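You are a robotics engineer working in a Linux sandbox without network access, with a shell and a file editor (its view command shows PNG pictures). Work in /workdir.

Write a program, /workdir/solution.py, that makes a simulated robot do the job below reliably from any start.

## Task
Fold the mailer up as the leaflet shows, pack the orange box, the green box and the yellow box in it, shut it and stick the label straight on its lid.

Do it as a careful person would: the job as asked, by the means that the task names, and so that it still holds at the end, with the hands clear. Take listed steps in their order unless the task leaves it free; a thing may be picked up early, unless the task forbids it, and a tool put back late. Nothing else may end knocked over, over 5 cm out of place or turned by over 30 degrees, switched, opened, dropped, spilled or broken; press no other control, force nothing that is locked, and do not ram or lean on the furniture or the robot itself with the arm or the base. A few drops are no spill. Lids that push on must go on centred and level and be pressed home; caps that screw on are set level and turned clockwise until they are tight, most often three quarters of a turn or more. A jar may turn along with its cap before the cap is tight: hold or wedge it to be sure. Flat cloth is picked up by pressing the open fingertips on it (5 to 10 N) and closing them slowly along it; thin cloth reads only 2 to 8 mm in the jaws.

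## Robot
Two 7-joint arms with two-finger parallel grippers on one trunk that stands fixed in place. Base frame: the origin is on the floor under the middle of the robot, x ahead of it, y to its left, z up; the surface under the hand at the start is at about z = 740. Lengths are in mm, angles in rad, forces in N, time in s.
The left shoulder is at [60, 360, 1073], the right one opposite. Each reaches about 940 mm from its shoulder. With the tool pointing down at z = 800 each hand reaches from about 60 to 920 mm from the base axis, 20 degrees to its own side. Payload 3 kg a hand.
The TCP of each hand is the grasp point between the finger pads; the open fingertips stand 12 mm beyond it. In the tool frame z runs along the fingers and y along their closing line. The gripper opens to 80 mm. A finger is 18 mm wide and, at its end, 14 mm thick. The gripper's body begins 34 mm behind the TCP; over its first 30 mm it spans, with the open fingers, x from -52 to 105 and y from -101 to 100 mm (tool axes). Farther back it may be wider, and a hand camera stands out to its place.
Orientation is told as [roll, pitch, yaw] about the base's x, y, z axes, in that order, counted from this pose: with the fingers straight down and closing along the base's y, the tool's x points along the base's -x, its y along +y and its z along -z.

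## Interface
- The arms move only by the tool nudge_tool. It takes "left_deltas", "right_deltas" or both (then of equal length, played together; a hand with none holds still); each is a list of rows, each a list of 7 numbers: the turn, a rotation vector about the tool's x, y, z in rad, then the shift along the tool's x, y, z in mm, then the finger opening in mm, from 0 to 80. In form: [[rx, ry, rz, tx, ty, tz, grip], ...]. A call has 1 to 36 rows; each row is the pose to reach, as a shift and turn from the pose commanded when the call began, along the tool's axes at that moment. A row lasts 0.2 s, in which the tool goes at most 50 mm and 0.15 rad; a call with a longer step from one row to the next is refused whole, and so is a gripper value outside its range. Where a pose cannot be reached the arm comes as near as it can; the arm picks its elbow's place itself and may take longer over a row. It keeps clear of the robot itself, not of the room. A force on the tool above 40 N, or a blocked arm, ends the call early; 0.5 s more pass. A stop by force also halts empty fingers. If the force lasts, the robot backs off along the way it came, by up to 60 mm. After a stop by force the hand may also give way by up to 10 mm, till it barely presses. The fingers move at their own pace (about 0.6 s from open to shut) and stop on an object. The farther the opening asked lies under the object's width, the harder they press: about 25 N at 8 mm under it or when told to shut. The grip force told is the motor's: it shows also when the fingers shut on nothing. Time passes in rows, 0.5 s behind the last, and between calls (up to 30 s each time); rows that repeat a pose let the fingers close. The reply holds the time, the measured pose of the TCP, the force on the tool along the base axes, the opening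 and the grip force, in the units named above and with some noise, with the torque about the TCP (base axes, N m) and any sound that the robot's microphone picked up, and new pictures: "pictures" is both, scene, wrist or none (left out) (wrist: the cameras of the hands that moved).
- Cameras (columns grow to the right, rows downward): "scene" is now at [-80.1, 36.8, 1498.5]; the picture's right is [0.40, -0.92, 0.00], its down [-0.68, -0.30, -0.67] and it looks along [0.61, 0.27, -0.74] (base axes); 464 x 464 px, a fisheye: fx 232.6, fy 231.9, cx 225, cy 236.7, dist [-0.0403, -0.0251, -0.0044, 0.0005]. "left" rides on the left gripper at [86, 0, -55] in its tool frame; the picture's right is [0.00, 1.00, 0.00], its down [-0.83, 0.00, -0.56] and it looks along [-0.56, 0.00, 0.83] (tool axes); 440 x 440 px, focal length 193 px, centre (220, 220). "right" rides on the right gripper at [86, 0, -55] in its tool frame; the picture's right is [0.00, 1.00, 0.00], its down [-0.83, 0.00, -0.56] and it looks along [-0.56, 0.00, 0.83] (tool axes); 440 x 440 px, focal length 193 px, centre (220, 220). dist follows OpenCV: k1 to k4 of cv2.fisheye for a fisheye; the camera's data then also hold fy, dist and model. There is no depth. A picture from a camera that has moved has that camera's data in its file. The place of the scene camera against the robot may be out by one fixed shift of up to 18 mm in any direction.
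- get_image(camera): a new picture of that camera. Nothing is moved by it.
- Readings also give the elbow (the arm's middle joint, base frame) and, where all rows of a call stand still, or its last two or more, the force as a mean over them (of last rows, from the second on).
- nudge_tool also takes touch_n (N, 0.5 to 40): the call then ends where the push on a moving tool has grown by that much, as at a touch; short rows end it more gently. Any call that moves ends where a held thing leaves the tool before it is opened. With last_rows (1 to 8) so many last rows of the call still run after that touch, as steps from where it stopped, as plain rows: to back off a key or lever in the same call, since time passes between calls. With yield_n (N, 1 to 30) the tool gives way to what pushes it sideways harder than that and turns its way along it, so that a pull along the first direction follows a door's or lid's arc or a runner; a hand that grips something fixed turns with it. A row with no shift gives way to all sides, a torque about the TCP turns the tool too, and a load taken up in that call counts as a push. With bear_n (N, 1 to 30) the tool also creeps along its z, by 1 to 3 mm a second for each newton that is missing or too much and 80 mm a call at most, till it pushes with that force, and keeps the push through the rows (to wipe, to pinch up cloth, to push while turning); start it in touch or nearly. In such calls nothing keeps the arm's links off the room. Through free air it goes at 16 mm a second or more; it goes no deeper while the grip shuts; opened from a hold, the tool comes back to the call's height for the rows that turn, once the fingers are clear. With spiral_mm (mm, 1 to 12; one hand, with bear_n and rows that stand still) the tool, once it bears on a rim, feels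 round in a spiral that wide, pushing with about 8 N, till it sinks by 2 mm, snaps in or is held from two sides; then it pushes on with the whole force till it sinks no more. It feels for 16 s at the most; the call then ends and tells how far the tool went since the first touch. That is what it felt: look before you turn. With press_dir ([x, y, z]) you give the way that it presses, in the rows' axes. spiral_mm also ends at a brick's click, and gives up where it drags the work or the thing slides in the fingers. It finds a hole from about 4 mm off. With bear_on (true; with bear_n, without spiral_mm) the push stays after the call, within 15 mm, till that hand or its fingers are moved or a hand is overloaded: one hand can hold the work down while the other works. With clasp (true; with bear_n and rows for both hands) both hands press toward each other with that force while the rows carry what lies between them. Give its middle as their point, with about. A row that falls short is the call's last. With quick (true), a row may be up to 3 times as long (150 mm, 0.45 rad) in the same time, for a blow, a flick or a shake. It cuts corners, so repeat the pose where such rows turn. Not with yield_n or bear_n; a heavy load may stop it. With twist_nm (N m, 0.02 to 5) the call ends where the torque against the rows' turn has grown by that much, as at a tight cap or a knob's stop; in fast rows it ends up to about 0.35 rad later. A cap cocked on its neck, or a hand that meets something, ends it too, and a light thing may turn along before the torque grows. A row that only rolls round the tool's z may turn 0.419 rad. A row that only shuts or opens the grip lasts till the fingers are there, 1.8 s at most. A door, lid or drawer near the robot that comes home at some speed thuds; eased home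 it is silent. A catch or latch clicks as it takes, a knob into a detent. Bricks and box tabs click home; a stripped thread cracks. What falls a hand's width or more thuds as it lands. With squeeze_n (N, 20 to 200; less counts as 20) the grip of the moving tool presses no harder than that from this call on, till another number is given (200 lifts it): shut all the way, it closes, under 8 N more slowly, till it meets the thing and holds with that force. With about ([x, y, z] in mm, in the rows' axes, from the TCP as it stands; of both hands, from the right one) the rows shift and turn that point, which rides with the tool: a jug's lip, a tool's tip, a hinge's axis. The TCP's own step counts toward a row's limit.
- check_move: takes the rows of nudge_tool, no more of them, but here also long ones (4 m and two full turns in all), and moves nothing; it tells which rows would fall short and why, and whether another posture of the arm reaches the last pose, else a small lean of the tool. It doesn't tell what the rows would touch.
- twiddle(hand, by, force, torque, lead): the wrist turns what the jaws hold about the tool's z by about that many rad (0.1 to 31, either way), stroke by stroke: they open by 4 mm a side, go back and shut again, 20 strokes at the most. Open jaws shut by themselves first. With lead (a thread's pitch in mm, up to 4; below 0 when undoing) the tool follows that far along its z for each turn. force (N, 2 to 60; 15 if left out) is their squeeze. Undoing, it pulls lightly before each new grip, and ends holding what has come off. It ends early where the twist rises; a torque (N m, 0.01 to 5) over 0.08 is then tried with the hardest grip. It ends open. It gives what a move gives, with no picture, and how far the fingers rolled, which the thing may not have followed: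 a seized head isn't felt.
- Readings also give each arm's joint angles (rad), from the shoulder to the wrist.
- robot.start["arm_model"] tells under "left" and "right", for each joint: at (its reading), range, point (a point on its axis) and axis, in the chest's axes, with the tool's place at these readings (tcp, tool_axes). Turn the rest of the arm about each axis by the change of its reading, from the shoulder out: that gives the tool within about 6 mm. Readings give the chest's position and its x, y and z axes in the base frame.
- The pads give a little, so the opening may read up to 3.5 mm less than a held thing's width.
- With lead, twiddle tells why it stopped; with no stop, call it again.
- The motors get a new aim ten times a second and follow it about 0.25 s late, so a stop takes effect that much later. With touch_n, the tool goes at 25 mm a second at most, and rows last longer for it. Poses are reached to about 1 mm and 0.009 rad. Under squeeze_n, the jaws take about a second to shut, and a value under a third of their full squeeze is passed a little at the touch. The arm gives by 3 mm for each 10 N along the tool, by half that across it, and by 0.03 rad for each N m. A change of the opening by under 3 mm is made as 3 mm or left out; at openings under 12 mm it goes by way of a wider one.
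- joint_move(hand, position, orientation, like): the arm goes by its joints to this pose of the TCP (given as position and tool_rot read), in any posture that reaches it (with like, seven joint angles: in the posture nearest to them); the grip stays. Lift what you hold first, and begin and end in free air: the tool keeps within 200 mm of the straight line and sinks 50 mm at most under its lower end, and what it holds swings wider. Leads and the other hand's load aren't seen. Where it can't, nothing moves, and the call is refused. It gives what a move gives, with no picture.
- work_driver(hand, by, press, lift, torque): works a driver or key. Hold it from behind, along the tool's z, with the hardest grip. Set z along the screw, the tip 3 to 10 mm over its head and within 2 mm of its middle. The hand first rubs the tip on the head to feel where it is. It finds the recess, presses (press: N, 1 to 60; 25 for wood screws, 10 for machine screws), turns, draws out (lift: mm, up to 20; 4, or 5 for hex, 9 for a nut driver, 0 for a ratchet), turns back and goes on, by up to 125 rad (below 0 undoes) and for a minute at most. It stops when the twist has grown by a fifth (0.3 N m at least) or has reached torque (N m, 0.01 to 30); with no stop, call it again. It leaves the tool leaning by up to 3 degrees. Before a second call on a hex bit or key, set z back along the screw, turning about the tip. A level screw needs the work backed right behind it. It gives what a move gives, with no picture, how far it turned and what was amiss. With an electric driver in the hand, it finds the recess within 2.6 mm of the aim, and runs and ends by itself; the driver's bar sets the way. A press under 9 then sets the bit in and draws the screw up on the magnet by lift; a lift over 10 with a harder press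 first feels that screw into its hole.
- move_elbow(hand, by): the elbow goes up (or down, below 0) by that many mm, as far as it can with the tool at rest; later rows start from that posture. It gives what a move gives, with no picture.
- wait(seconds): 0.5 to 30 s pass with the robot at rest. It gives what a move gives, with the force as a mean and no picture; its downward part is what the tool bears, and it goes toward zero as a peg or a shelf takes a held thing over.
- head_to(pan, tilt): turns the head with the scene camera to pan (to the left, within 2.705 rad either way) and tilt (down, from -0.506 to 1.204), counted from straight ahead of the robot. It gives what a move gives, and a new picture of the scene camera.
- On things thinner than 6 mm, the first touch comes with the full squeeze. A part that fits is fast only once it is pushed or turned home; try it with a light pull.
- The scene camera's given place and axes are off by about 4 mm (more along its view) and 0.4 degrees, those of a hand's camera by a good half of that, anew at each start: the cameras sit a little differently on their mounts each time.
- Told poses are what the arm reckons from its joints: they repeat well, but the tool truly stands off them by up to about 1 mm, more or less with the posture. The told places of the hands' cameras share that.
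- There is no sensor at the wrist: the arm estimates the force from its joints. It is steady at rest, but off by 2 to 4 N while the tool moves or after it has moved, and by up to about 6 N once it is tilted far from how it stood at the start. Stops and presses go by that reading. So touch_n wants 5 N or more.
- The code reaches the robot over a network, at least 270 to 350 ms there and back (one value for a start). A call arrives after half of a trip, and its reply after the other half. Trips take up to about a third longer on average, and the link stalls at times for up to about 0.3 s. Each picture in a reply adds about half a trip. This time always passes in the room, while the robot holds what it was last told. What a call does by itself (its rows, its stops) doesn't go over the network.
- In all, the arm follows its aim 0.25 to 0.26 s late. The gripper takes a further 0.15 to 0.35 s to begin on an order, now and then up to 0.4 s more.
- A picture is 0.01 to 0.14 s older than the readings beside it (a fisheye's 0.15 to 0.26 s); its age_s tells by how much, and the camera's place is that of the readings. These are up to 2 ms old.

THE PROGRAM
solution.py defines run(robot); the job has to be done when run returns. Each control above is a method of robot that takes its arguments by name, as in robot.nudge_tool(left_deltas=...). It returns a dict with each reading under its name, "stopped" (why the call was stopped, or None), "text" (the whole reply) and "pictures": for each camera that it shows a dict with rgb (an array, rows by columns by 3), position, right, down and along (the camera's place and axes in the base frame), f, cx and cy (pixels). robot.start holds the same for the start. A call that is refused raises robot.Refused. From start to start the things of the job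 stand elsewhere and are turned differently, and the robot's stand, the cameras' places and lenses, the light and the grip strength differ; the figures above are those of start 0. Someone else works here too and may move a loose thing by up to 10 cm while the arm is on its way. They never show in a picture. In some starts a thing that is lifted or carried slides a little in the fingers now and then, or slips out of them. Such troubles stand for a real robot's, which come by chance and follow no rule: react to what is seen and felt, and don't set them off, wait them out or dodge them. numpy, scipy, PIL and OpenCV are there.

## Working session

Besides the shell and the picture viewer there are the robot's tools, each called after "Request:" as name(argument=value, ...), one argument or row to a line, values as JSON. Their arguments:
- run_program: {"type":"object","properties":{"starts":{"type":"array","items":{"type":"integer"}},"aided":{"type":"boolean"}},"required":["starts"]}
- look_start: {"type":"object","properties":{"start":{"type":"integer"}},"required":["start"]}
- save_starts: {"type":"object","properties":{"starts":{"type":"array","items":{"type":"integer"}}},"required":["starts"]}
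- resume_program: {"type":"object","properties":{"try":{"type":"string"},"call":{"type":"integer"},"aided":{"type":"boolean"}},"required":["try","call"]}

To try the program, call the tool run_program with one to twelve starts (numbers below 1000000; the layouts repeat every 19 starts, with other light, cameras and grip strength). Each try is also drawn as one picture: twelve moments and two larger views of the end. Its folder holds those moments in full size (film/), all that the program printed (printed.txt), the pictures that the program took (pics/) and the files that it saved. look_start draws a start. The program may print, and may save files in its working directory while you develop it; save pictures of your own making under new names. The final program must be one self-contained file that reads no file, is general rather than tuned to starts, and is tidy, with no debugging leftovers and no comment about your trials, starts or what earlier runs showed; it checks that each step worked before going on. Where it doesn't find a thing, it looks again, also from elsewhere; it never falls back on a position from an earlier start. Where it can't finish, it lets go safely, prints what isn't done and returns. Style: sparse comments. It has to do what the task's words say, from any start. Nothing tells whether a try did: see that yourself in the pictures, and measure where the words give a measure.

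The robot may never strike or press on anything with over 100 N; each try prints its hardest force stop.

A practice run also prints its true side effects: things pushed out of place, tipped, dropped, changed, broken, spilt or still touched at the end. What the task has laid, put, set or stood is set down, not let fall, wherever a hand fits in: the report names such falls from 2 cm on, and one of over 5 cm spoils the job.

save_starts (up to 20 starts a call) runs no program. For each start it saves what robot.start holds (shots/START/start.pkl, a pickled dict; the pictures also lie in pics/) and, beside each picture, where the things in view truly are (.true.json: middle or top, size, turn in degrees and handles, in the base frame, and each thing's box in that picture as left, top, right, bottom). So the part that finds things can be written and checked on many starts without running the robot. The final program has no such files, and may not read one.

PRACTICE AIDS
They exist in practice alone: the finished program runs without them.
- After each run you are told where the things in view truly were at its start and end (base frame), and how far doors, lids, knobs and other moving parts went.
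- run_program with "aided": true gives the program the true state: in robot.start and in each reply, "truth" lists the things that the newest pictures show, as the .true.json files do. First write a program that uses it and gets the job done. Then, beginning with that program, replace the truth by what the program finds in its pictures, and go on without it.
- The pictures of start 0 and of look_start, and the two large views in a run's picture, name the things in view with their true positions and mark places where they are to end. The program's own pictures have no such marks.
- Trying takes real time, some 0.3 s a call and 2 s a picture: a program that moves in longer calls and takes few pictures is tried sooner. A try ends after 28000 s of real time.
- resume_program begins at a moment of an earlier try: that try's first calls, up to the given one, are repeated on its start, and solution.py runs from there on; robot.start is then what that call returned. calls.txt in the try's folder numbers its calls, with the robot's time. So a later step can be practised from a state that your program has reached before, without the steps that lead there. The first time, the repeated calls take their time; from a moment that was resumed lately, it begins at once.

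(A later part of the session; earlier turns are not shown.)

View /workdir/v/a.png

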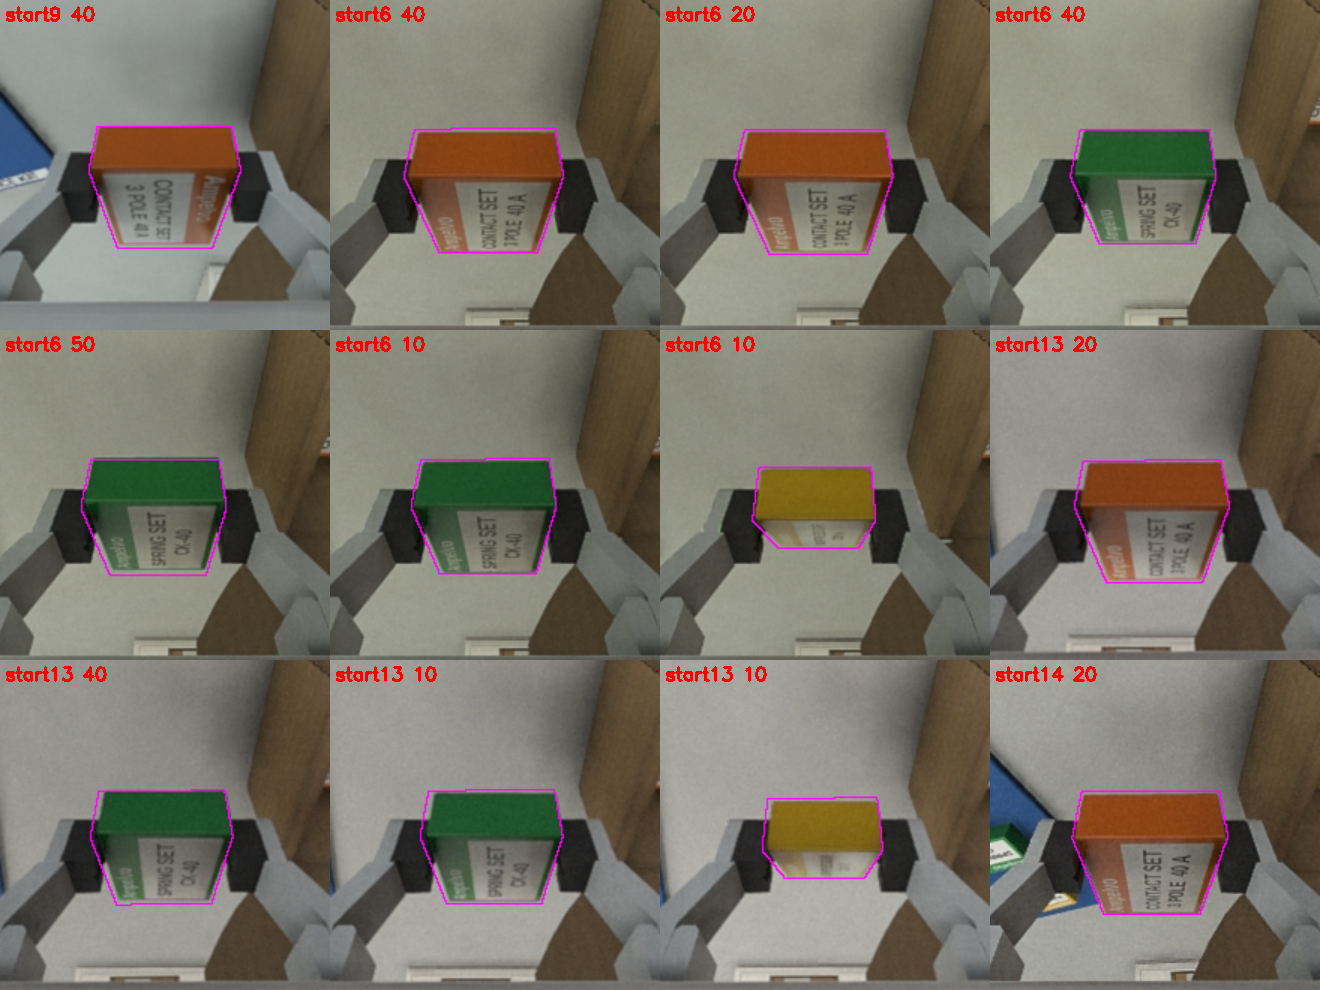

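```bash
cd /workdir && wc -l src/*.py && sed -n 1,330p src/e_job.py
```

```text
  115 src/a_geom.py
  200 src/b_pics.py
  133 src/c_find.py
  131 src/d_arms.py
  843 src/e_job.py
 1422 total


# ---- The job ----

def flipped(room):
    return [(x0, x1, -y1, -y0, lowest) for x0, x1, y0, y1, lowest in room]


# What a step needs free round the mailer: rectangles (x0, x1, y0, y1) and how low it reaches in them.
FLAPS = [(-63, 63, -249, 249, 0)]
BLANK = FLAPS + [(-135, 250, -152, 152, 0), (250, 322, -85, 85, 0)]
EARS = FLAPS + [(-95, 85, -152, 152, 0), (-95, 110, -152, 152, 30)]
HOLDING = [(-14, 14, 240, 312, 30), (-102, 102, 170, 245, 30)]
LEANING = HOLDING + [(-14, 14, 275, 314, 14)]
CLASPING = [(187, 228, 150, 185, 0), (105, 310, 125, 238, 30)]
LIFTING = [(95, 300, -212, -100, 14), (172, 222, -295, -100, 3), (50, 310, -345, -90, 30), (170, 235, -390, -345, 30)]
SWEEPING = [(-145, 122, 110, 200, 6), (-145, 72, 200, 292, 6), (-225, 157, 152, 282, 30), (-205, 105, 282, 305, 30),
            (-145, 50, 305, 342, 30)]
ROLLING = [(-22, 22, 245, 280, 0), (-102, 102, 225, 298, 30), (-30, 15, 298, 380, 30)]
PINNING = [(-65, 65, 0, 102, 0), (-145, 65, 100, 225, 30), (-75, -10, 225, 298, 30)]
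ROOM = {'front': BLANK,
        'wing': BLANK + CLASPING + flipped(CLASPING),
        'back': BLANK + LEANING + LIFTING,
        'right ears': EARS + HOLDING + flipped(SWEEPING),
        'left ears': EARS + flipped(HOLDING) + SWEEPING,
        'left wall': FLAPS + flipped(LEANING) + ROLLING,
        'right wall': [(-63, 63, -249, 225, 0)] + flipped(ROLLING),
        'pack': [(-100, 160, -170, 105, 0)],
        'lid': PINNING + flipped(PINNING)}
SKIM = 1.0
# A holding hand tilted no more than this keeps its camera above the boxes.
STEEP = 11
PEELING = patch(-195, -35, -112, 20, -70)
# Each box: its place in the mailer, the hand's sideways tilt there, and the grip's distance from its middle and slant.
SLOTS = {'orange': ((-17, -41, 39.5), 16, 25, 10), 'green': ((-14, 43, 37), -16, 18, 10), 'yellow': ((-12, 1, 43.5), 0, 16, 22)}


def clearance(room, pose, obstacles, offsets=np.zeros((1, 3))):
    """The least gap between rectangles round a pose and the obstacles as high as they, for each shift of the pose."""
    points = local(obstacles - offsets[:, None], dict(pose, z=TABLE))
    least = np.full(len(offsets), 1000.0)
    for x0, x1, y0, y1, lowest in room:
        dx = np.maximum(x0 - points[..., 0], points[..., 0] - x1)
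        dy = np.maximum(y0 - points[..., 1], points[..., 1] - y1)
        gaps = np.where((dx > 0) & (dy > 0), np.hypot(dx, dy), np.maximum(dx, dy))
        least = np.minimum(least, np.where(points[..., 2] > lowest - 3, gaps, 1000).min(1))
    return least


def distance(a, b):
    """How far two poses lie apart, a degree counting as 2 mm; half turns do not count."""
    return np.hypot(a['x'] - b['x'], a['y'] - b['y']) + 2 * abs((a['yaw'] - b['yaw'] + 90) % 180 - 90)


def slide(start, goal):
    """Poses at small steps from one to another."""
    count = int(max(np.hypot(goal['x'] - start['x'], goal['y'] - start['y']) / 8, abs(goal['yaw'] - start['yaw']) / 2)) + 1
    return [{key: start[key] + (goal[key] - start[key]) * (i + 1) / count for key in goal} for i in range(count)]


def at_rim(side, x, crease, length, angle, bite):
    """The fingertip at the rim of a flap that has risen by an angle about a crease at that y."""
    axes = hand(90 * side, 90 * side, np.interp(angle, [8, 50], [0, 20]))
    radius = length - bite
    y, z = crease + radius * cos(angle) + 1.5 * sin(angle), 1.5 + radius * sin(angle) - 1.5 * cos(angle)
    return at(axes, (x, side * y, z), 0, (-9, 0, 12))


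def on_wall(side, x, outer, fold, radius):
    """A point on the outside of an inner wall, for an angle of the outer wall and of the fold between them."""
    inner = outer + fold
    y = 98.5 + 73 * cos(outer) + 6.8 * cos(outer + fold / 4) + radius * cos(inner) + 1.5 * sin(inner)
    z = 1.5 + 73 * sin(outer) + 6.8 * sin(outer + fold / 4) + radius * sin(inner) - 1.5 * cos(inner)
    return np.array([x, side * y, z])


def behind_lid(angle, out=0):
    """The right fingertips on the lid's outside, just beyond the back wall, which has risen by an angle."""
    stations = [18, 30, 45, 60, 105, 125, 150]
    lean = np.interp(angle, stations, [-80, -78, -75, -72, -70, -62, -58])
    tilt = np.interp(angle, stations, [60, 65, 70, 72, 72, 62, 55])
    radius = np.interp(angle, stations, [118, 108, 100, 95, 95, 88, 85])
    axes, normal = hand(lean + 180, lean, tilt), np.array([sin(angle), 0, -cos(angle)])
    point = np.array([61.5 + radius * cos(angle), -76 - out, 1.5 + radius * sin(angle)]) + 1.5 * normal
    return against(axes, point, 0, normal, 3)


def at_box(name, up, grip):
    """The jaws across one end of a box, in its frame."""
    _, _, back, slant = SLOTS[name]
    return at(hand(180, 180, slant), (-back, 0, 7 + up), grip)


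def swing(view, name, point, axes):
    """By how many degrees a held box has swung down between the pads of a tool at this pose."""
    held, slanted, _ = at_box(name, 0, 0)
    pad = np.array([0, 0, 7])
    body = (box_body(name, dict(x=0, y=0, z=0, yaw=0)) - held) @ slanted - pad

    def score(angle):
        corners = body @ turn((0, 1, 0), angle).T + pad
        return (view.cover([corners @ axes.T + point]) * (view.maps[name] - 0.2)).sum()

    return max(range(0, 91, 10), key=score)


def knee(lid):
    """The crease of the tuck flap for an angle of the lid."""
    return np.array([62.2 - 119.5 * sin(lid), 0, 74.5 + 119.5 * cos(lid)])


def nip(point, grip=0, tilt=45, lift=0):
    """One corner of the pads at a point, the hand reaching along x; lift shifts it toward the upper jaw."""
    across = np.array([cos(tilt), 0, sin(tilt)])
    return at(turn(across, 40) @ hand(90, 180, tilt), point + lift * across, grip, (-9, 0, 12))


class Job:
    def __init__(self, robot):
        self.robot, self.arms = robot, Arms(robot)
        self.cameras = {name: Camera(name, picture) for name, picture in robot.start['pictures'].items()}
        self.mailer = dict(dict.fromkeys(list(PANELS)[1:], 0.0), x=500.0, y=0.0, z=TABLE, yaw=0.0)
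        self.table = self.board = self.label = None
        self.views = []
        self.boxes = {}

    # -- Moving --

    def both(self, paths, frame=None, **options):
        paths = {side: [placed(waypoint, frame or self.mailer) for waypoint in path] for side, path in paths.items()}
        return self.arms.move(paths, **options)

    def go(self, side, *path, **options):
        return self.both({side: path}, **options)

    def fly(self, paths, **options):
        """A move that ends in free air."""
        reply = self.both(paths, **options)
        self.arms.settle(paths)
        return reply

    def here(self, side, frame=None):
        point, axes, grip = self.arms.aim[side]
        frame = frame or self.mailer
        return local(point, frame), turn(UP, -frame['yaw']) @ axes, grip

    def lifted(self, side, height, frame=None):
        waypoint = self.here(side, frame)
        return shifted(waypoint, max(0, height - waypoint[0][2]) * UP)

    def aside(self, side):
        return [tcp(hand(90 * side, 90 * side, 12), (20, 370 * side, 280), 80)]

    def press(self, side, axes, point, grip, depth, start):
        """Comes down on a point from a waypoint above it and pushes with about 2.5 N for each mm of depth."""
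        self.fly({side: [start, against(axes, point + 25 * UP, grip), against(axes, point + 4 * UP, grip)]})
        self.go(side, against(axes, point - 0.7 * depth * UP, grip), step=1.6)
        more = np.clip((26 - self.arms.reply[HANDS[side] + '_ft_force'][2]) / 3, 0, 0.3 * depth)
        self.go(side, against(axes, point - (0.7 * depth + more) * UP, grip), step=1.6)

    def hold_flap(self, side, tilt=21):
        axes = hand(90 * side, 90 * side, tilt)
        self.press(side, axes, np.array([0, 190 * side, 3]), 80, 10, tcp(axes, (0, 230 * side, 150), 80))

    def hold_wall(self):
        axes = hand(180, 90, 40)
        self.press(1, axes, np.array([-10, 110.5, 67]), 0, 10, against(axes, (-10, 180, 150)))

    def pin(self, side):
        """Holds the mailer down with a hand that lies low, out of the lid's way."""
        axes = hand(-90 * side, 90 * side, 75)
        self.press(side, axes, np.array([-43, 95.5 * side, 76.5]), 0, 9, against(axes, (-43, 170 * side, 150)))

    def let_go(self, side):
        """Takes a holding hand up and outward."""
        waypoint = self.here(side)
        self.fly({side: [shifted(waypoint, (0, 3 * side, 70)), shifted(waypoint, (0, 80 * side, 130))]})

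    def skim(self, waypoints):
        """Lowers fingertips till they all but touch the table."""
        self.fly({side: [shifted(waypoint, 12 * UP), shifted(waypoint, 4 * UP)] for side, waypoint in waypoints.items()})
        self.both({side: [waypoint] for side, waypoint in waypoints.items()}, step=1)
        if any(self.arms.pose(side)[0][2] - self.arms.aim[side][0][2] > 1.7 for side in waypoints):
            raise Trouble('a finger came down on something')

    def withdraw(self):
        """Lets go of whatever the hands touch and draws them out along their fingers."""
        for side in HANDS:
            self.arms.settle()
            point, axes, grip = self.here(side)
            if self.arms.width(side) > grip + 1.5:
                grip = min(80, self.arms.width(side) + 14)
            out = point - 90 * axes[:, 2] + 8 * UP
            if point[2] < 255:
                try:
                    self.go(side, *[(point, axes, grip)] * 3, (out, axes, grip), step=10)
                except Trouble:
                    continue

    # -- Looking --

    def seen(self, reply):
        return [View(self.cameras[name], picture, reply.get(name + '_width')) for name, picture in reply['pictures'].items()]

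    def peek(self, paths, pictures='wrist', **options):
        return self.seen(self.fly({side: [*path, path[-1]] for side, path in paths.items()}, pictures=pictures, **options))

    def overview(self, camera=90, tilt=12, x=20, y=204, z=264):
        frame = dict(self.mailer, yaw=0.0)
        paths = {side: [self.lifted(side, 200, frame), tcp(hand(camera * side, 90 * side, tilt), (x, y * side, z), 80)]
                 for side in HANDS}
        self.views = self.peek(paths, 'both', frame=frame)
        for side in HANDS:
            if abs(self.arms.joints(side)[2]) > 0.8:
                self.fly({side: self.aside(side)})
                self.arms.unwind(side)
        return self.views

    def look(self, expected=()):
        """Finds the mailer again, and the angles of the creases that were to move."""
        guess, moved = {**self.mailer, **dict(expected)}, list(expected)
        for viewpoint in ({}, dict(x=-50, y=250, z=330), dict(x=70, y=250, z=330)):
            views = self.overview(**viewpoint)
            found = find_mailer(views, guess, moved) or find_mailer(views, guess, moved, (250, 350))
            if found:
                self.mailer = found
                return
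            moved = list(PANELS)[1:]
        raise Trouble('the mailer cannot be made out')

    def survey(self):
        """Finds everything; the flat blank, seen from three sides, also shows how the cameras sit."""
        self.robot.head_to(pan=0.0, tilt=0.9)
        self.look()
        views = self.views + self.overview(180, 0, 30, 180, 230) + self.overview(-125, 0, 60, 200, 240)
        self.mailer = fit(views, 'warm', mailer_bodies, self.mailer, dict(x=20, y=20, yaw=5), (6, 4, 3, 2, 2, 1.5), True)
        for viewpoint in (dict(x=-40, y=330, z=330), dict(x=120, y=330, z=330), None):
            self.table = self.table or find_table(views, self.mailer)
            if self.table:
                self.board = self.board or find_board(views, self.table)
                self.label = self.label or find_feeder(views, self.table)
            if self.board and self.label:
                self.boxes = {name: None for name in BOXES}
                return
            if viewpoint:
                views = views + self.overview(180, 0, **viewpoint)
        raise Trouble('the table edge, the board or the label cannot be found')

    # -- Room to work --

    def obstacles(self):
        things = [place(ring(65, 140, 8), self.board), place(ring(60, 59, 0) + (26, 0, 0), self.label),
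                  place(ring(57, 38), self.label)]
        if self.boxes:
            things.append(place(ring(42, 108, 24), self.board))
        things += [place(ring(55, 55, 16), box) for box in self.boxes.values() if box and box['z'] < TABLE + 4]
        return np.vstack(things)

    def gaps(self, room, pose, offsets=np.zeros((1, 3))):
        """How much room a step has at a pose; lying awkwardly for the arms or near the edge counts as a lack of it."""
        obstacles = np.vstack([self.obstacles(), place(PEELING, self.label)]) if room == 'lid' else self.obstacles()
        centres = offsets + (pose['x'], pose['y'], 0)
        gaps = np.minimum(clearance(ROOM[room], pose, obstacles, offsets), local(centres, self.table)[:, 0] - 60)
        if room == 'lid':
            gaps = np.minimum(gaps, (170 - abs(centres[:, 1])) / 4)
        return gaps if room == 'front' else np.minimum(gaps, (centres[:, 0] - 385) / 4)

    def route(self, goal):
        """The poses on the freest of three ways to a goal, and the least gap along it."""
        start, obstacles = self.mailer, self.obstacles()
        panels = [local(surface([body]), start) for body in mailer_bodies(start)]
        parts = [points[points[:, 2] < 95].T for points in panels if points[:, 2].min() < 95]
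        outline = [(x.min(), x.max(), y.min(), y.max(), z.min() - 3) for x, y, z in parts]
        best = None, -np.inf
        for via in (goal, dict(goal, y=start['y']), dict(goal, x=start['x'])):
            poses = slide(start, via) + slide(via, goal)
            gap = min(clearance(outline, pose, obstacles)[0] for pose in poses[1::2])
            if min(gap, 10) > best[1] + 1:
                best = poses, min(gap, 10)
        return best

    def best_place(self, rooms, depths):
        """A pose square to the table that is free for the first of the rooms, and for as many more as can be."""
        offsets = block(depths, np.arange(-240, 251, 5), [0]) @ turn(UP, self.table['yaw']).T
        gaps = np.array([self.gaps(room, self.table, offsets) for room in rooms])
        centres = offsets + (self.table['x'], self.table['y'], 0)
        worth = 20 * np.minimum(gaps[0], 14) + 10 * np.cumprod(gaps >= 10, 0).sum(0) + 0.2 * np.minimum(gaps[0], 30)
        worth -= 0.02 * abs(centres[:, 1]) + 0.02 * abs(centres[:, 0] - 490)
        worth -= 0.02 * abs(centres[:, 1] - self.mailer['y'])
        for _ in range(8):
            best = worth.argmax()
            goal = dict(self.table, x=centres[best, 0], y=centres[best, 1])
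            if self.route(goal)[1] > -5:
                return goal, gaps[0, best]
            worth[np.linalg.norm(centres - centres[best], axis=1) < 50] = -np.inf
        raise Trouble('the mailer is hemmed in')

    def make_room(self, rooms):
        """Drags the mailer by its front wall if the next step would come too near the other things."""
        for _ in range(3):
            goal, gap = self.best_place(rooms, np.arange(75, 256, 10))
            if self.gaps(rooms[0], self.mailer)[0] > min(8, gap - 3) and abs(self.mailer['yaw'] - goal['yaw']) < 8:
                return
            self.drag(goal)
            self.look()

    def drag(self, goal):
        # Near the body the arm on the mailer's own side cannot bend enough.
        side = -1 if max(goal['y'], self.mailer['y']) > 150 else 1

        def jaws(z, grip, front=90):
            return tcp(hand(90 * side), (-61.5 - 58 * cos(front), 35 * side, z), grip)

        front, ahead = min(self.mailer['front'], 90), max(0, side * (self.mailer['y'] - goal['y']))
        self.fly({side: [jaws(250, 36, front), jaws(100, 36, front)], -side: [shifted(*self.aside(-side), (0, -side * ahead, 0))]})
        self.go(side, jaws(60, 36, front), jaws(60, 36, (front + 90) / 2), *[jaws(60, 0)] * 4, step=10)
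        self.arms.move({side: [placed(jaws(60, 0), pose) for pose in self.route(goal)[0]]})
        self.mailer.update(goal)
        # The card can cling to a pad; a stroke downward wipes it off.
        self.go(side, *[jaws(60, 14)] * 3)
        self.go(side, jaws(52, 14), jaws(52, 30), jaws(52, 30), jaws(75, 30), step=4)
        self.fly({side: [jaws(110, 30), jaws(250, 30)]}, step=25)

    # -- Folding --

    def square_up(self, rooms):
        """Cages the flat blank between two fingers and lays it square, its front wall over the table's edge."""
        goal = self.best_place(rooms, [100])[0]

        def post(side, gap, z):
```

```bash
cd /workdir && sed -n 330,600p src/e_job.py
```

```text
        def post(side, gap, z):
            axes = hand(90 * side, -90, 20 if side > 0 else 0)
            return at(axes, (-side * (76.3 + gap), side * (152 + gap), z), 0, (-9, 0, 12))

        for height in (110, 50, 50, 50, 50):
            before = self.mailer
            views = self.peek({side: [post(side, 10, height)] for side in HANDS}, 'both')
            self.mailer = find_mailer([view for view in views if view.camera.name != 'scene'], before)
            if not self.mailer:
                self.mailer = before
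                raise Trouble('the blank has moved')
            if height < 100 and distance(before, self.mailer) < 3:
                break
        self.skim({side: post(side, 10, SKIM) for side in HANDS})
        posts = {side: post(side, 0.5, SKIM) for side in HANDS}
        self.both({side: [posts[side]] for side in HANDS}, step=2.5)
        poses = self.route(goal)[0]
        self.arms.move({side: [placed(posts[side], pose) for pose in poses + [goal] * 2] for side in HANDS})
        self.mailer.update(goal)
        self.fly({side: [post(side, 4, 1), post(side, 6, 10), post(side, 6, 100)] for side in HANDS})

    def raise_front(self):
        """Hooks the front wall from below at the table's edge and bends it well past upright."""
        # So near the body only the farther arm has room to bend.
        side = 1 if self.mailer['y'] < 30 else -1
        hook, y = hand(180, 180, 20), np.clip(-side * self.mailer['y'] - 90, -55, 60)

        def holder(z, x=33, out=0):
            return against(hand(180, 0, 40), (x, side * (y - 105 - out), z), 80)

        def finger(x, z):
            return at(hook, (x, side * y, z), 0, (-9, 0, 12))

        def under(angle):
            radius = np.interp(angle, [25, 50, 70, 90], [70.5, 71, 71, 60])
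            rim = finger(-61.5 - radius * cos(angle) - 1.5 * sin(angle), 1.5 + radius * sin(angle) - 1.5 * cos(angle))
            return shifted(rim, hook[:, 2] * np.interp(angle, [70, 90], [13, 0]))

        self.both({side: [tcp(hand(), (-60, side * y, 170)), finger(-145, 50)], -side: [holder(170, 33, 60), holder(80)]})
        self.fly({side: [finger(-145, -13)], -side: [holder(7)]})
        self.both({side: [finger(-131, -13)], -side: [holder(-3), holder(-6.5, 30)]}, step=1.6)
        self.go(side, *map(under, [*range(0, 140, 5), *range(140, 157, 2)]))
        self.arms.wait(8)
        self.fly({side: [*map(under, range(150, 69, -10)), finger(-105, 80), tcp(hand(), (-110, side * y, 150))]})
        self.fly({-side: [holder(120)]})

    def raise_wing(self):
        """Clasps the lid by its wings and lifts the right one by friction, which gives a finger room beneath it."""
        def rim(side, angle, bite, by=0):
            if side > 0:
                return shifted(against(hand(-115), (205, 150 - bite, 0), 0, heading(90)), by)
            return shifted(at_rim(side, 205, 87.5, 62.5, angle, bite), by)

        self.both({side: [rim(side, 0, -30, 150 * UP)] for side in HANDS})
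        self.skim({side: rim(side, 0, -8, SKIM * UP) for side in HANDS})
        self.both({side: [rim(side, 0, bite, SKIM * UP) for bite in (0, 4, 4)] for side in HANDS}, step=2)
        self.go(-1, *[rim(-1, angle, np.interp(angle, [30, 70], [4, 2])) for angle in range(3, 61, 3)])
        self.fly({-1: [rim(-1, angle, -4, -3 * UP) for angle in range(54, 15, -8)] + [rim(-1, 20, -15), rim(-1, 20, -15, 100 * UP)],
                  1: [rim(1, 0, bite, SKIM * UP) for bite in (2, 0, -2, -2, -2, -10)] + [rim(1, 0, -10, 130 * UP)]})

    def lift_back(self):
        """Lifts lid and back wall by the raised wing until they no longer lie flat."""
        def under(angle, y=-97, up=0):
            point = (75.5 + 121 * cos(angle) - 12 * sin(angle), y, 2.3 + 121 * sin(angle) + 12 * cos(angle) + up)
            return at(hand(90, -90, 50), point, 0, (9, 0, 12))

        def holder(z):
            return tcp(hand(), (-28, 20, z), 80)

        self.both({1: [holder(200)], -1: [under(0, -190, 150), under(0, -165, 80)]})
        self.fly({1: [holder(19)], -1: [under(0, -152, 2)]})
        self.both({1: [holder(7.5)], -1: [under(0, -134)]}, step=1.6)
        # Close to its crease the wing carries the lid without folding.
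        self.go(-1, under(0, -130, 10), under(0, -120, 26), under(0, -102, 2), under(2), under(6), step=5)
        self.go(-1, *map(under, range(8, 105, 4)))
        self.fly({-1: [under(angle, np.interp(angle, [32, 72, 104], [-122, -103, -97])) for angle in range(96, 31, -8)]})
        # The finger stays under the wing while the hold is changed, or the blank would tip onto its lid.
        self.fly({1: [holder(30), holder(150)]})
        self.hold_flap(1)
        self.fly({-1: [under(24, -122), under(24, -190)]})

    def raise_back(self):
        """Pushes the back wall well past upright with a finger behind the lid."""
        if self.mailer['back'] < 20:
            self.lift_back()
        else:
            self.go(-1, shifted(behind_lid(18, 130), 130 * UP))
            self.hold_flap(1)
        self.fly({-1: [behind_lid(18, 110)]})
        self.go(-1, *map(behind_lid, [18, *range(20, 125, 4), *range(127, 149, 3)]))
        self.arms.wait(20)
        self.fly({-1: [*map(behind_lid, range(140, 55, -8)), behind_lid(56, 140)]})
        self.let_go(1)

    def push_wing(self, side, axes, y, start, end, dwell=0):
        """Pushes a wing of the standing lid along x."""
        away = (start, side * 230, 140)
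        self.fly({side: [at(axes, (start, side * 230, 190)), at(axes, away), at(axes, (start, side * y, 137))]})
        self.go(side, *[at(axes, (end, side * y, 137))] * (1 + dwell), step=14)
        self.fly({side: [at(axes, (start, side * (y + 5), 137)), at(axes, away)]})

    def fold_ears(self, side):
        """Sweeps both ears inward one by one, then bends them together past square."""
        def jaws(x, y, grip, z=20, skew=0):
            return at(hand((-90 - skew) * side, (90 - skew) * side, 50), (x, side * y, z), grip, (9, 0, 12))

        self.hold_flap(-side, STEEP)
        if self.mailer['back'] > 76:
            # With the back wall leaning out a little, its ear swings clear of the side flap.
            self.push_wing(-1, hand(90, -90, 70), 118, 0, 78)
        self.fly({side: [jaws(20, 230, 80, 150), jaws(20, 220, 80, 90)]})
        self.go(side, jaws(30, 175, 80, 40), jaws(56, 162, 80), jaws(56, 134, 80), step=20)
        # The skew keeps the palm off the end of the front ear.
        self.go(side, jaws(20, 134, 80), jaws(0, 132, 80), jaws(2, 122, 56, 20, 6), *[jaws(3, 105, 44, 20, 12)] * 2, step=8)
        self.go(side, jaws(3, 135, 44, 20, 12), jaws(0, 185, 44), jaws(-125, 185, 0), jaws(-125, 134, 0), step=20)
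        self.go(side, jaws(-70, 136, 0), jaws(-50, 130, 0), jaws(-36, 116, 0), jaws(-32, 99, 0), step=8)
        self.go(side, jaws(-32, 160, 0), jaws(2, 160, 48), jaws(2, 150, 48), step=20)
        self.go(side, jaws(2, 120, 48), jaws(3, 108, 44), step=8)
        self.go(side, jaws(3, 95, 48), jaws(3, 86, 57), jaws(3, 81, 65), jaws(3, 76, 76), step=3)
        for x in (-1, 7):
            self.go(side, jaws(x, 76, 76), step=2)
            self.arms.wait(5)
        self.fly({side: [jaws(0, 130, 50, 30), jaws(0, 200, 50, 80)]}, step=15)
        self.let_go(-side)

    def stand_walls(self):
        """Nudges the front and back wall upright."""
        axes = hand(-90, 90, 60)
        self.hold_flap(-1, STEEP)
        self.fly({1: [at(axes, (-110, 200, 150)), at(axes, (-110, 170, 70))]})
        self.go(1, *[at(axes, (x, y, 55)) for x, y in ((-110, 80), (-78, 80), (-75, 80), (-95, 80))], at(axes, (-95, 200, 90)), step=15)
        self.push_wing(1, axes, 135, 95 + 135 * cos(self.mailer['back']) / sin(self.mailer['back']), 66)
        self.let_go(-1)

    def flatten_wing(self):
        """Pinches the right wing and bends it back out of the right wall's way."""
        def jaws(angle, grip=0, radius=45, z=146):
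            return tcp(hand(90 - angle, -90 - angle, 75), (65, -87.5, z) + radius * heading(-90 - angle), grip)

        start = min(self.mailer['wing', -1], 20)
        self.hold_wall()
        self.fly({-1: [jaws(start, 56, 150, 190), jaws(start, 56, 100)]})
        self.go(-1, jaws(start, 56), *[jaws(start)] * 3, step=15)
        self.go(-1, *map(jaws, [*np.linspace(start, -24, 9), -24, -24, -24, -17, -10, -4]))
        self.fly({-1: [jaws(-4, 30)] * 3 + [jaws(-4, 30, 140)]}, step=20)
        self.let_go(1)

    def fold_wall(self, side):
        if side > 0:
            self.hold_flap(-1)
        else:
            self.hold_wall()
        x = -5 if side > 0 else -25
        outer, fold = self.mailer['outer', side], self.mailer['top', side] + self.mailer['inner', side]
        if outer + fold < 24:
            self.lift_flap(side)
        if outer < 10:
            self.crease_wall(side, x, np.clip(outer + fold, 26, 60))
        self.roll_wall(side, x)
        self.latch_wall(side, x)
        self.let_go(-side)

    def lift_flap(self, side):
        """Lifts the end of a side flap by friction, then again from beneath, and bends its inner wall up."""
        def rim(angle, bite, by=0):
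            return shifted(at_rim(side, 0, 176, 72, angle, bite), by)

        self.go(side, rim(0, -8, 130 * UP))
        self.skim({side: rim(0, -8, SKIM * UP)})
        self.go(side, *[rim(0, bite, SKIM * UP) for bite in (2, 6, 6)], step=1.3)
        self.go(side, *[rim(angle, np.interp(angle, [20, 60], [6, 3])) for angle in range(3, 55, 3)])
        self.go(side, *[rim(angle, -4) for angle in range(54, 5, -8)], rim(6, 4, SKIM * UP), step=5)
        self.go(side, *[rim(angle, np.interp(angle, [10, 60], [6, 14])) for angle in range(10, 87, 4)])
        self.fly({side: [*[rim(angle, 8) for angle in range(78, 27, -10)], rim(28, -12), rim(28, -12, 90 * UP)]})

    def crease_wall(self, side, x, slope):
        """Pinches the inner wall and raises the outer wall with it, which breaks the crease at the floor."""
        def jaws(outer, fold, grip=0, radius=48, tilt=None):
            axes = hand(180, 90 * side, 90 - outer - fold if tilt is None else tilt)
            return at(axes, on_wall(side, x, outer, fold, radius), grip, (0, side * max(grip / 2, 1.5), 12))

        entry = jaws(0, slope - 12, 76, 77, 0)
        self.fly({side: [shifted(entry, 120 * UP), shifted(entry, 30 * UP)]})
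        self.go(side, entry, jaws(2, max(slope - 12, 25), 70, 64, 0), jaws(7, 45, 56, 54, 5), jaws(12, 62, 40),
                *[jaws(12, 62, grip) for grip in (28, 16, 8, 0, 0)], step=6)
        if self.arms.width(side) < 1:
            raise Trouble('the inner wall is not in the jaws')
        self.go(side, *[jaws(outer, 58 + 0.35 * outer) for outer in range(15, 55, 3)])
        self.fly({side: [jaws(40, 62), jaws(26, 48), *[jaws(26, 48, 14)] * 3, jaws(26, 48, 14, 100)]}, step=8)

    def roll_wall(self, side, x):
        """Rolls the flap up over the ears until the jaws straddle it."""
        def behind(outer):
            # Columns: outer wall, fold, the contact's distance from the fold, the hand's tilt, its opening.
            stations = np.array([(14, 22, 66, 25, 0), (16, 40, 52, 25, 0), (20, 54, 52, 25, 0), (32, 68, 53, 28, 0),
                                 (58, 78, 53, 43, 78), (70, 85, 47, 39, 72), (76, 87, 45, 34, 42), (88, 90, 45, 22, 42)])
            _, fold, radius, tilt, grip = (np.interp(outer, stations[:, 0], column) for column in stations.T)
            axes = hand(180, 90 * side, tilt)
            corners = fingertips(grip) @ axes.T
            foremost = np.average(corners, 0, np.exp(-side * corners[:, 1] / 1.5))
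            return on_wall(side, x, outer, fold, radius) - foremost * (0, 1, 1), axes, grip

        def straddle(z, tilt, grip):
            return at(hand(180, 90 * side, tilt), (x, side * 101, z), grip, (0, side * grip / 2, 12))

        self.fly({side: [shifted(behind(14), 90 * UP), behind(14)]})
        self.go(side, *map(behind, range(16, 89, 2)), step=7)
        self.go(side, straddle(50, 10, 42), straddle(35, 0, 42), step=4)
        self.go(side, *[straddle(35, 0, grip) for grip in (36, 30, 24)], step=3)

    def latch_wall(self, side, x):
        """Squeezes the double wall, then presses its top down and inward until the tabs click into the floor."""
        def palm(z, tilt=0, grip=0):
            return at(hand(180, -90 * side, tilt), (x, side * 95, z - 20), grip, (0, 0, -14))

        self.arms.clicked = False
        self.go(side, *[palm(82)] * 4, step=2)
        if not 6 < self.arms.width(side) < 30:
            raise Trouble('the wall is not in the jaws')
        for _ in range(4):
            if self.arms.width(side) < 12:
                break
            self.go(side, *[palm(82, 6)] * 3, *[palm(82, -4)] * 3, palm(82), swing=0.045)
        # Tilted, the loose jaws keep the inner wall flat without braking it.
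        self.go(side, *[palm(82, 0, 14)] * 4, *[palm(82, 16, 14)] * 2, swing=0.05)
        self.go(side, *[palm(65, 16, 14)] * 2, step=1.6)
        if side > 0:
            # While the back wall leans in, the corner of its ear keeps the wall's top up.
            self.let_go(-1)
            self.fly({-1: [behind_lid(68, 130), behind_lid(68)]})
            self.go(-1, behind_lid(80), behind_lid(91), step=5)
        for tilt in (18, 18, 20, 16, 22, 19, 15, 18):
            if not self.arms.clicked:
                self.go(side, *[palm(73, tilt, 14)] * 3, *[palm(64.5, tilt, 14)] * 2, step=1.6)
        self.fly({side: [palm(76, 10, 30), palm(76, 10, 30), palm(82, 0, 30), palm(140, 0, 30)]}, step=10, swing=0.06)
        if side > 0:
            self.fly({-1: [behind_lid(91, 130)]})
        if not self.arms.clicked:
            raise Trouble('the tabs did not click')

    # -- Packing --

    def choose_grip(self, name):
        """The box's frame turned so that the hand comes from the end with most room, and the opening to use."""
        box, (_, _, back, _), width = self.boxes[name], SLOTS[name], BOXES[name][1]
        others = [place(ring(*np.divide(BOXES[other], 2), 16, 4), pose) for other, pose in self.boxes.items() if pose and other != name]
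        obstacles = np.vstack([*others, surface(mailer_bodies(self.mailer)), place(ring(80, 60), self.label)])
        choices = []
        for yaw in ((box['yaw'] + 40) % 180 - 40 + flip for flip in (0, -180, 180)):
            for spare in (16, 8):
                half = (width + spare) / 2
                room = [(-back - 14, -back + 10, -half - 17, half + 17, 5), (-back - 60, -back + 35, -104, 104, 45),
                        (-back - 135, -back, -18, 18, 30)]
                gap = clearance(room, dict(box, yaw=yaw), obstacles)[0]
                if -110 < yaw < 155:
                    choices.append((min(gap, 4) + spare / 10 - abs(yaw - 50) / 200, dict(box, yaw=yaw), 2 * half))
        worth, frame, opening = max(choices, key=lambda choice: choice[0])
        if worth < -3:
            raise Trouble(f'there is no room to take the {name} box')
        return frame, opening

    def box_view(self, waypoint, frame):
        view, = self.peek({-1: [waypoint]}, frame=frame, step=30)
        view.clear *= 1 - cv2.dilate(view.cover(mailer_bodies(self.mailer)), np.ones((7, 7)))
        return view

    def find_boxes(self, name):
        """Looks for the boxes that are left, on the board and then round the mailer, until the named one is seen."""
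        board = dict(self.board, yaw=(self.board['yaw'] + 40) % 180 - 40)
        spots = [(board, 0, 0), (board, 0, 90), (board, 0, -90), (board, -70, 0)]
        for frame, x, y in spots + [(self.mailer, x, y) for x, y in ((0, -230), (120, -260), (-70, -200))]:
```

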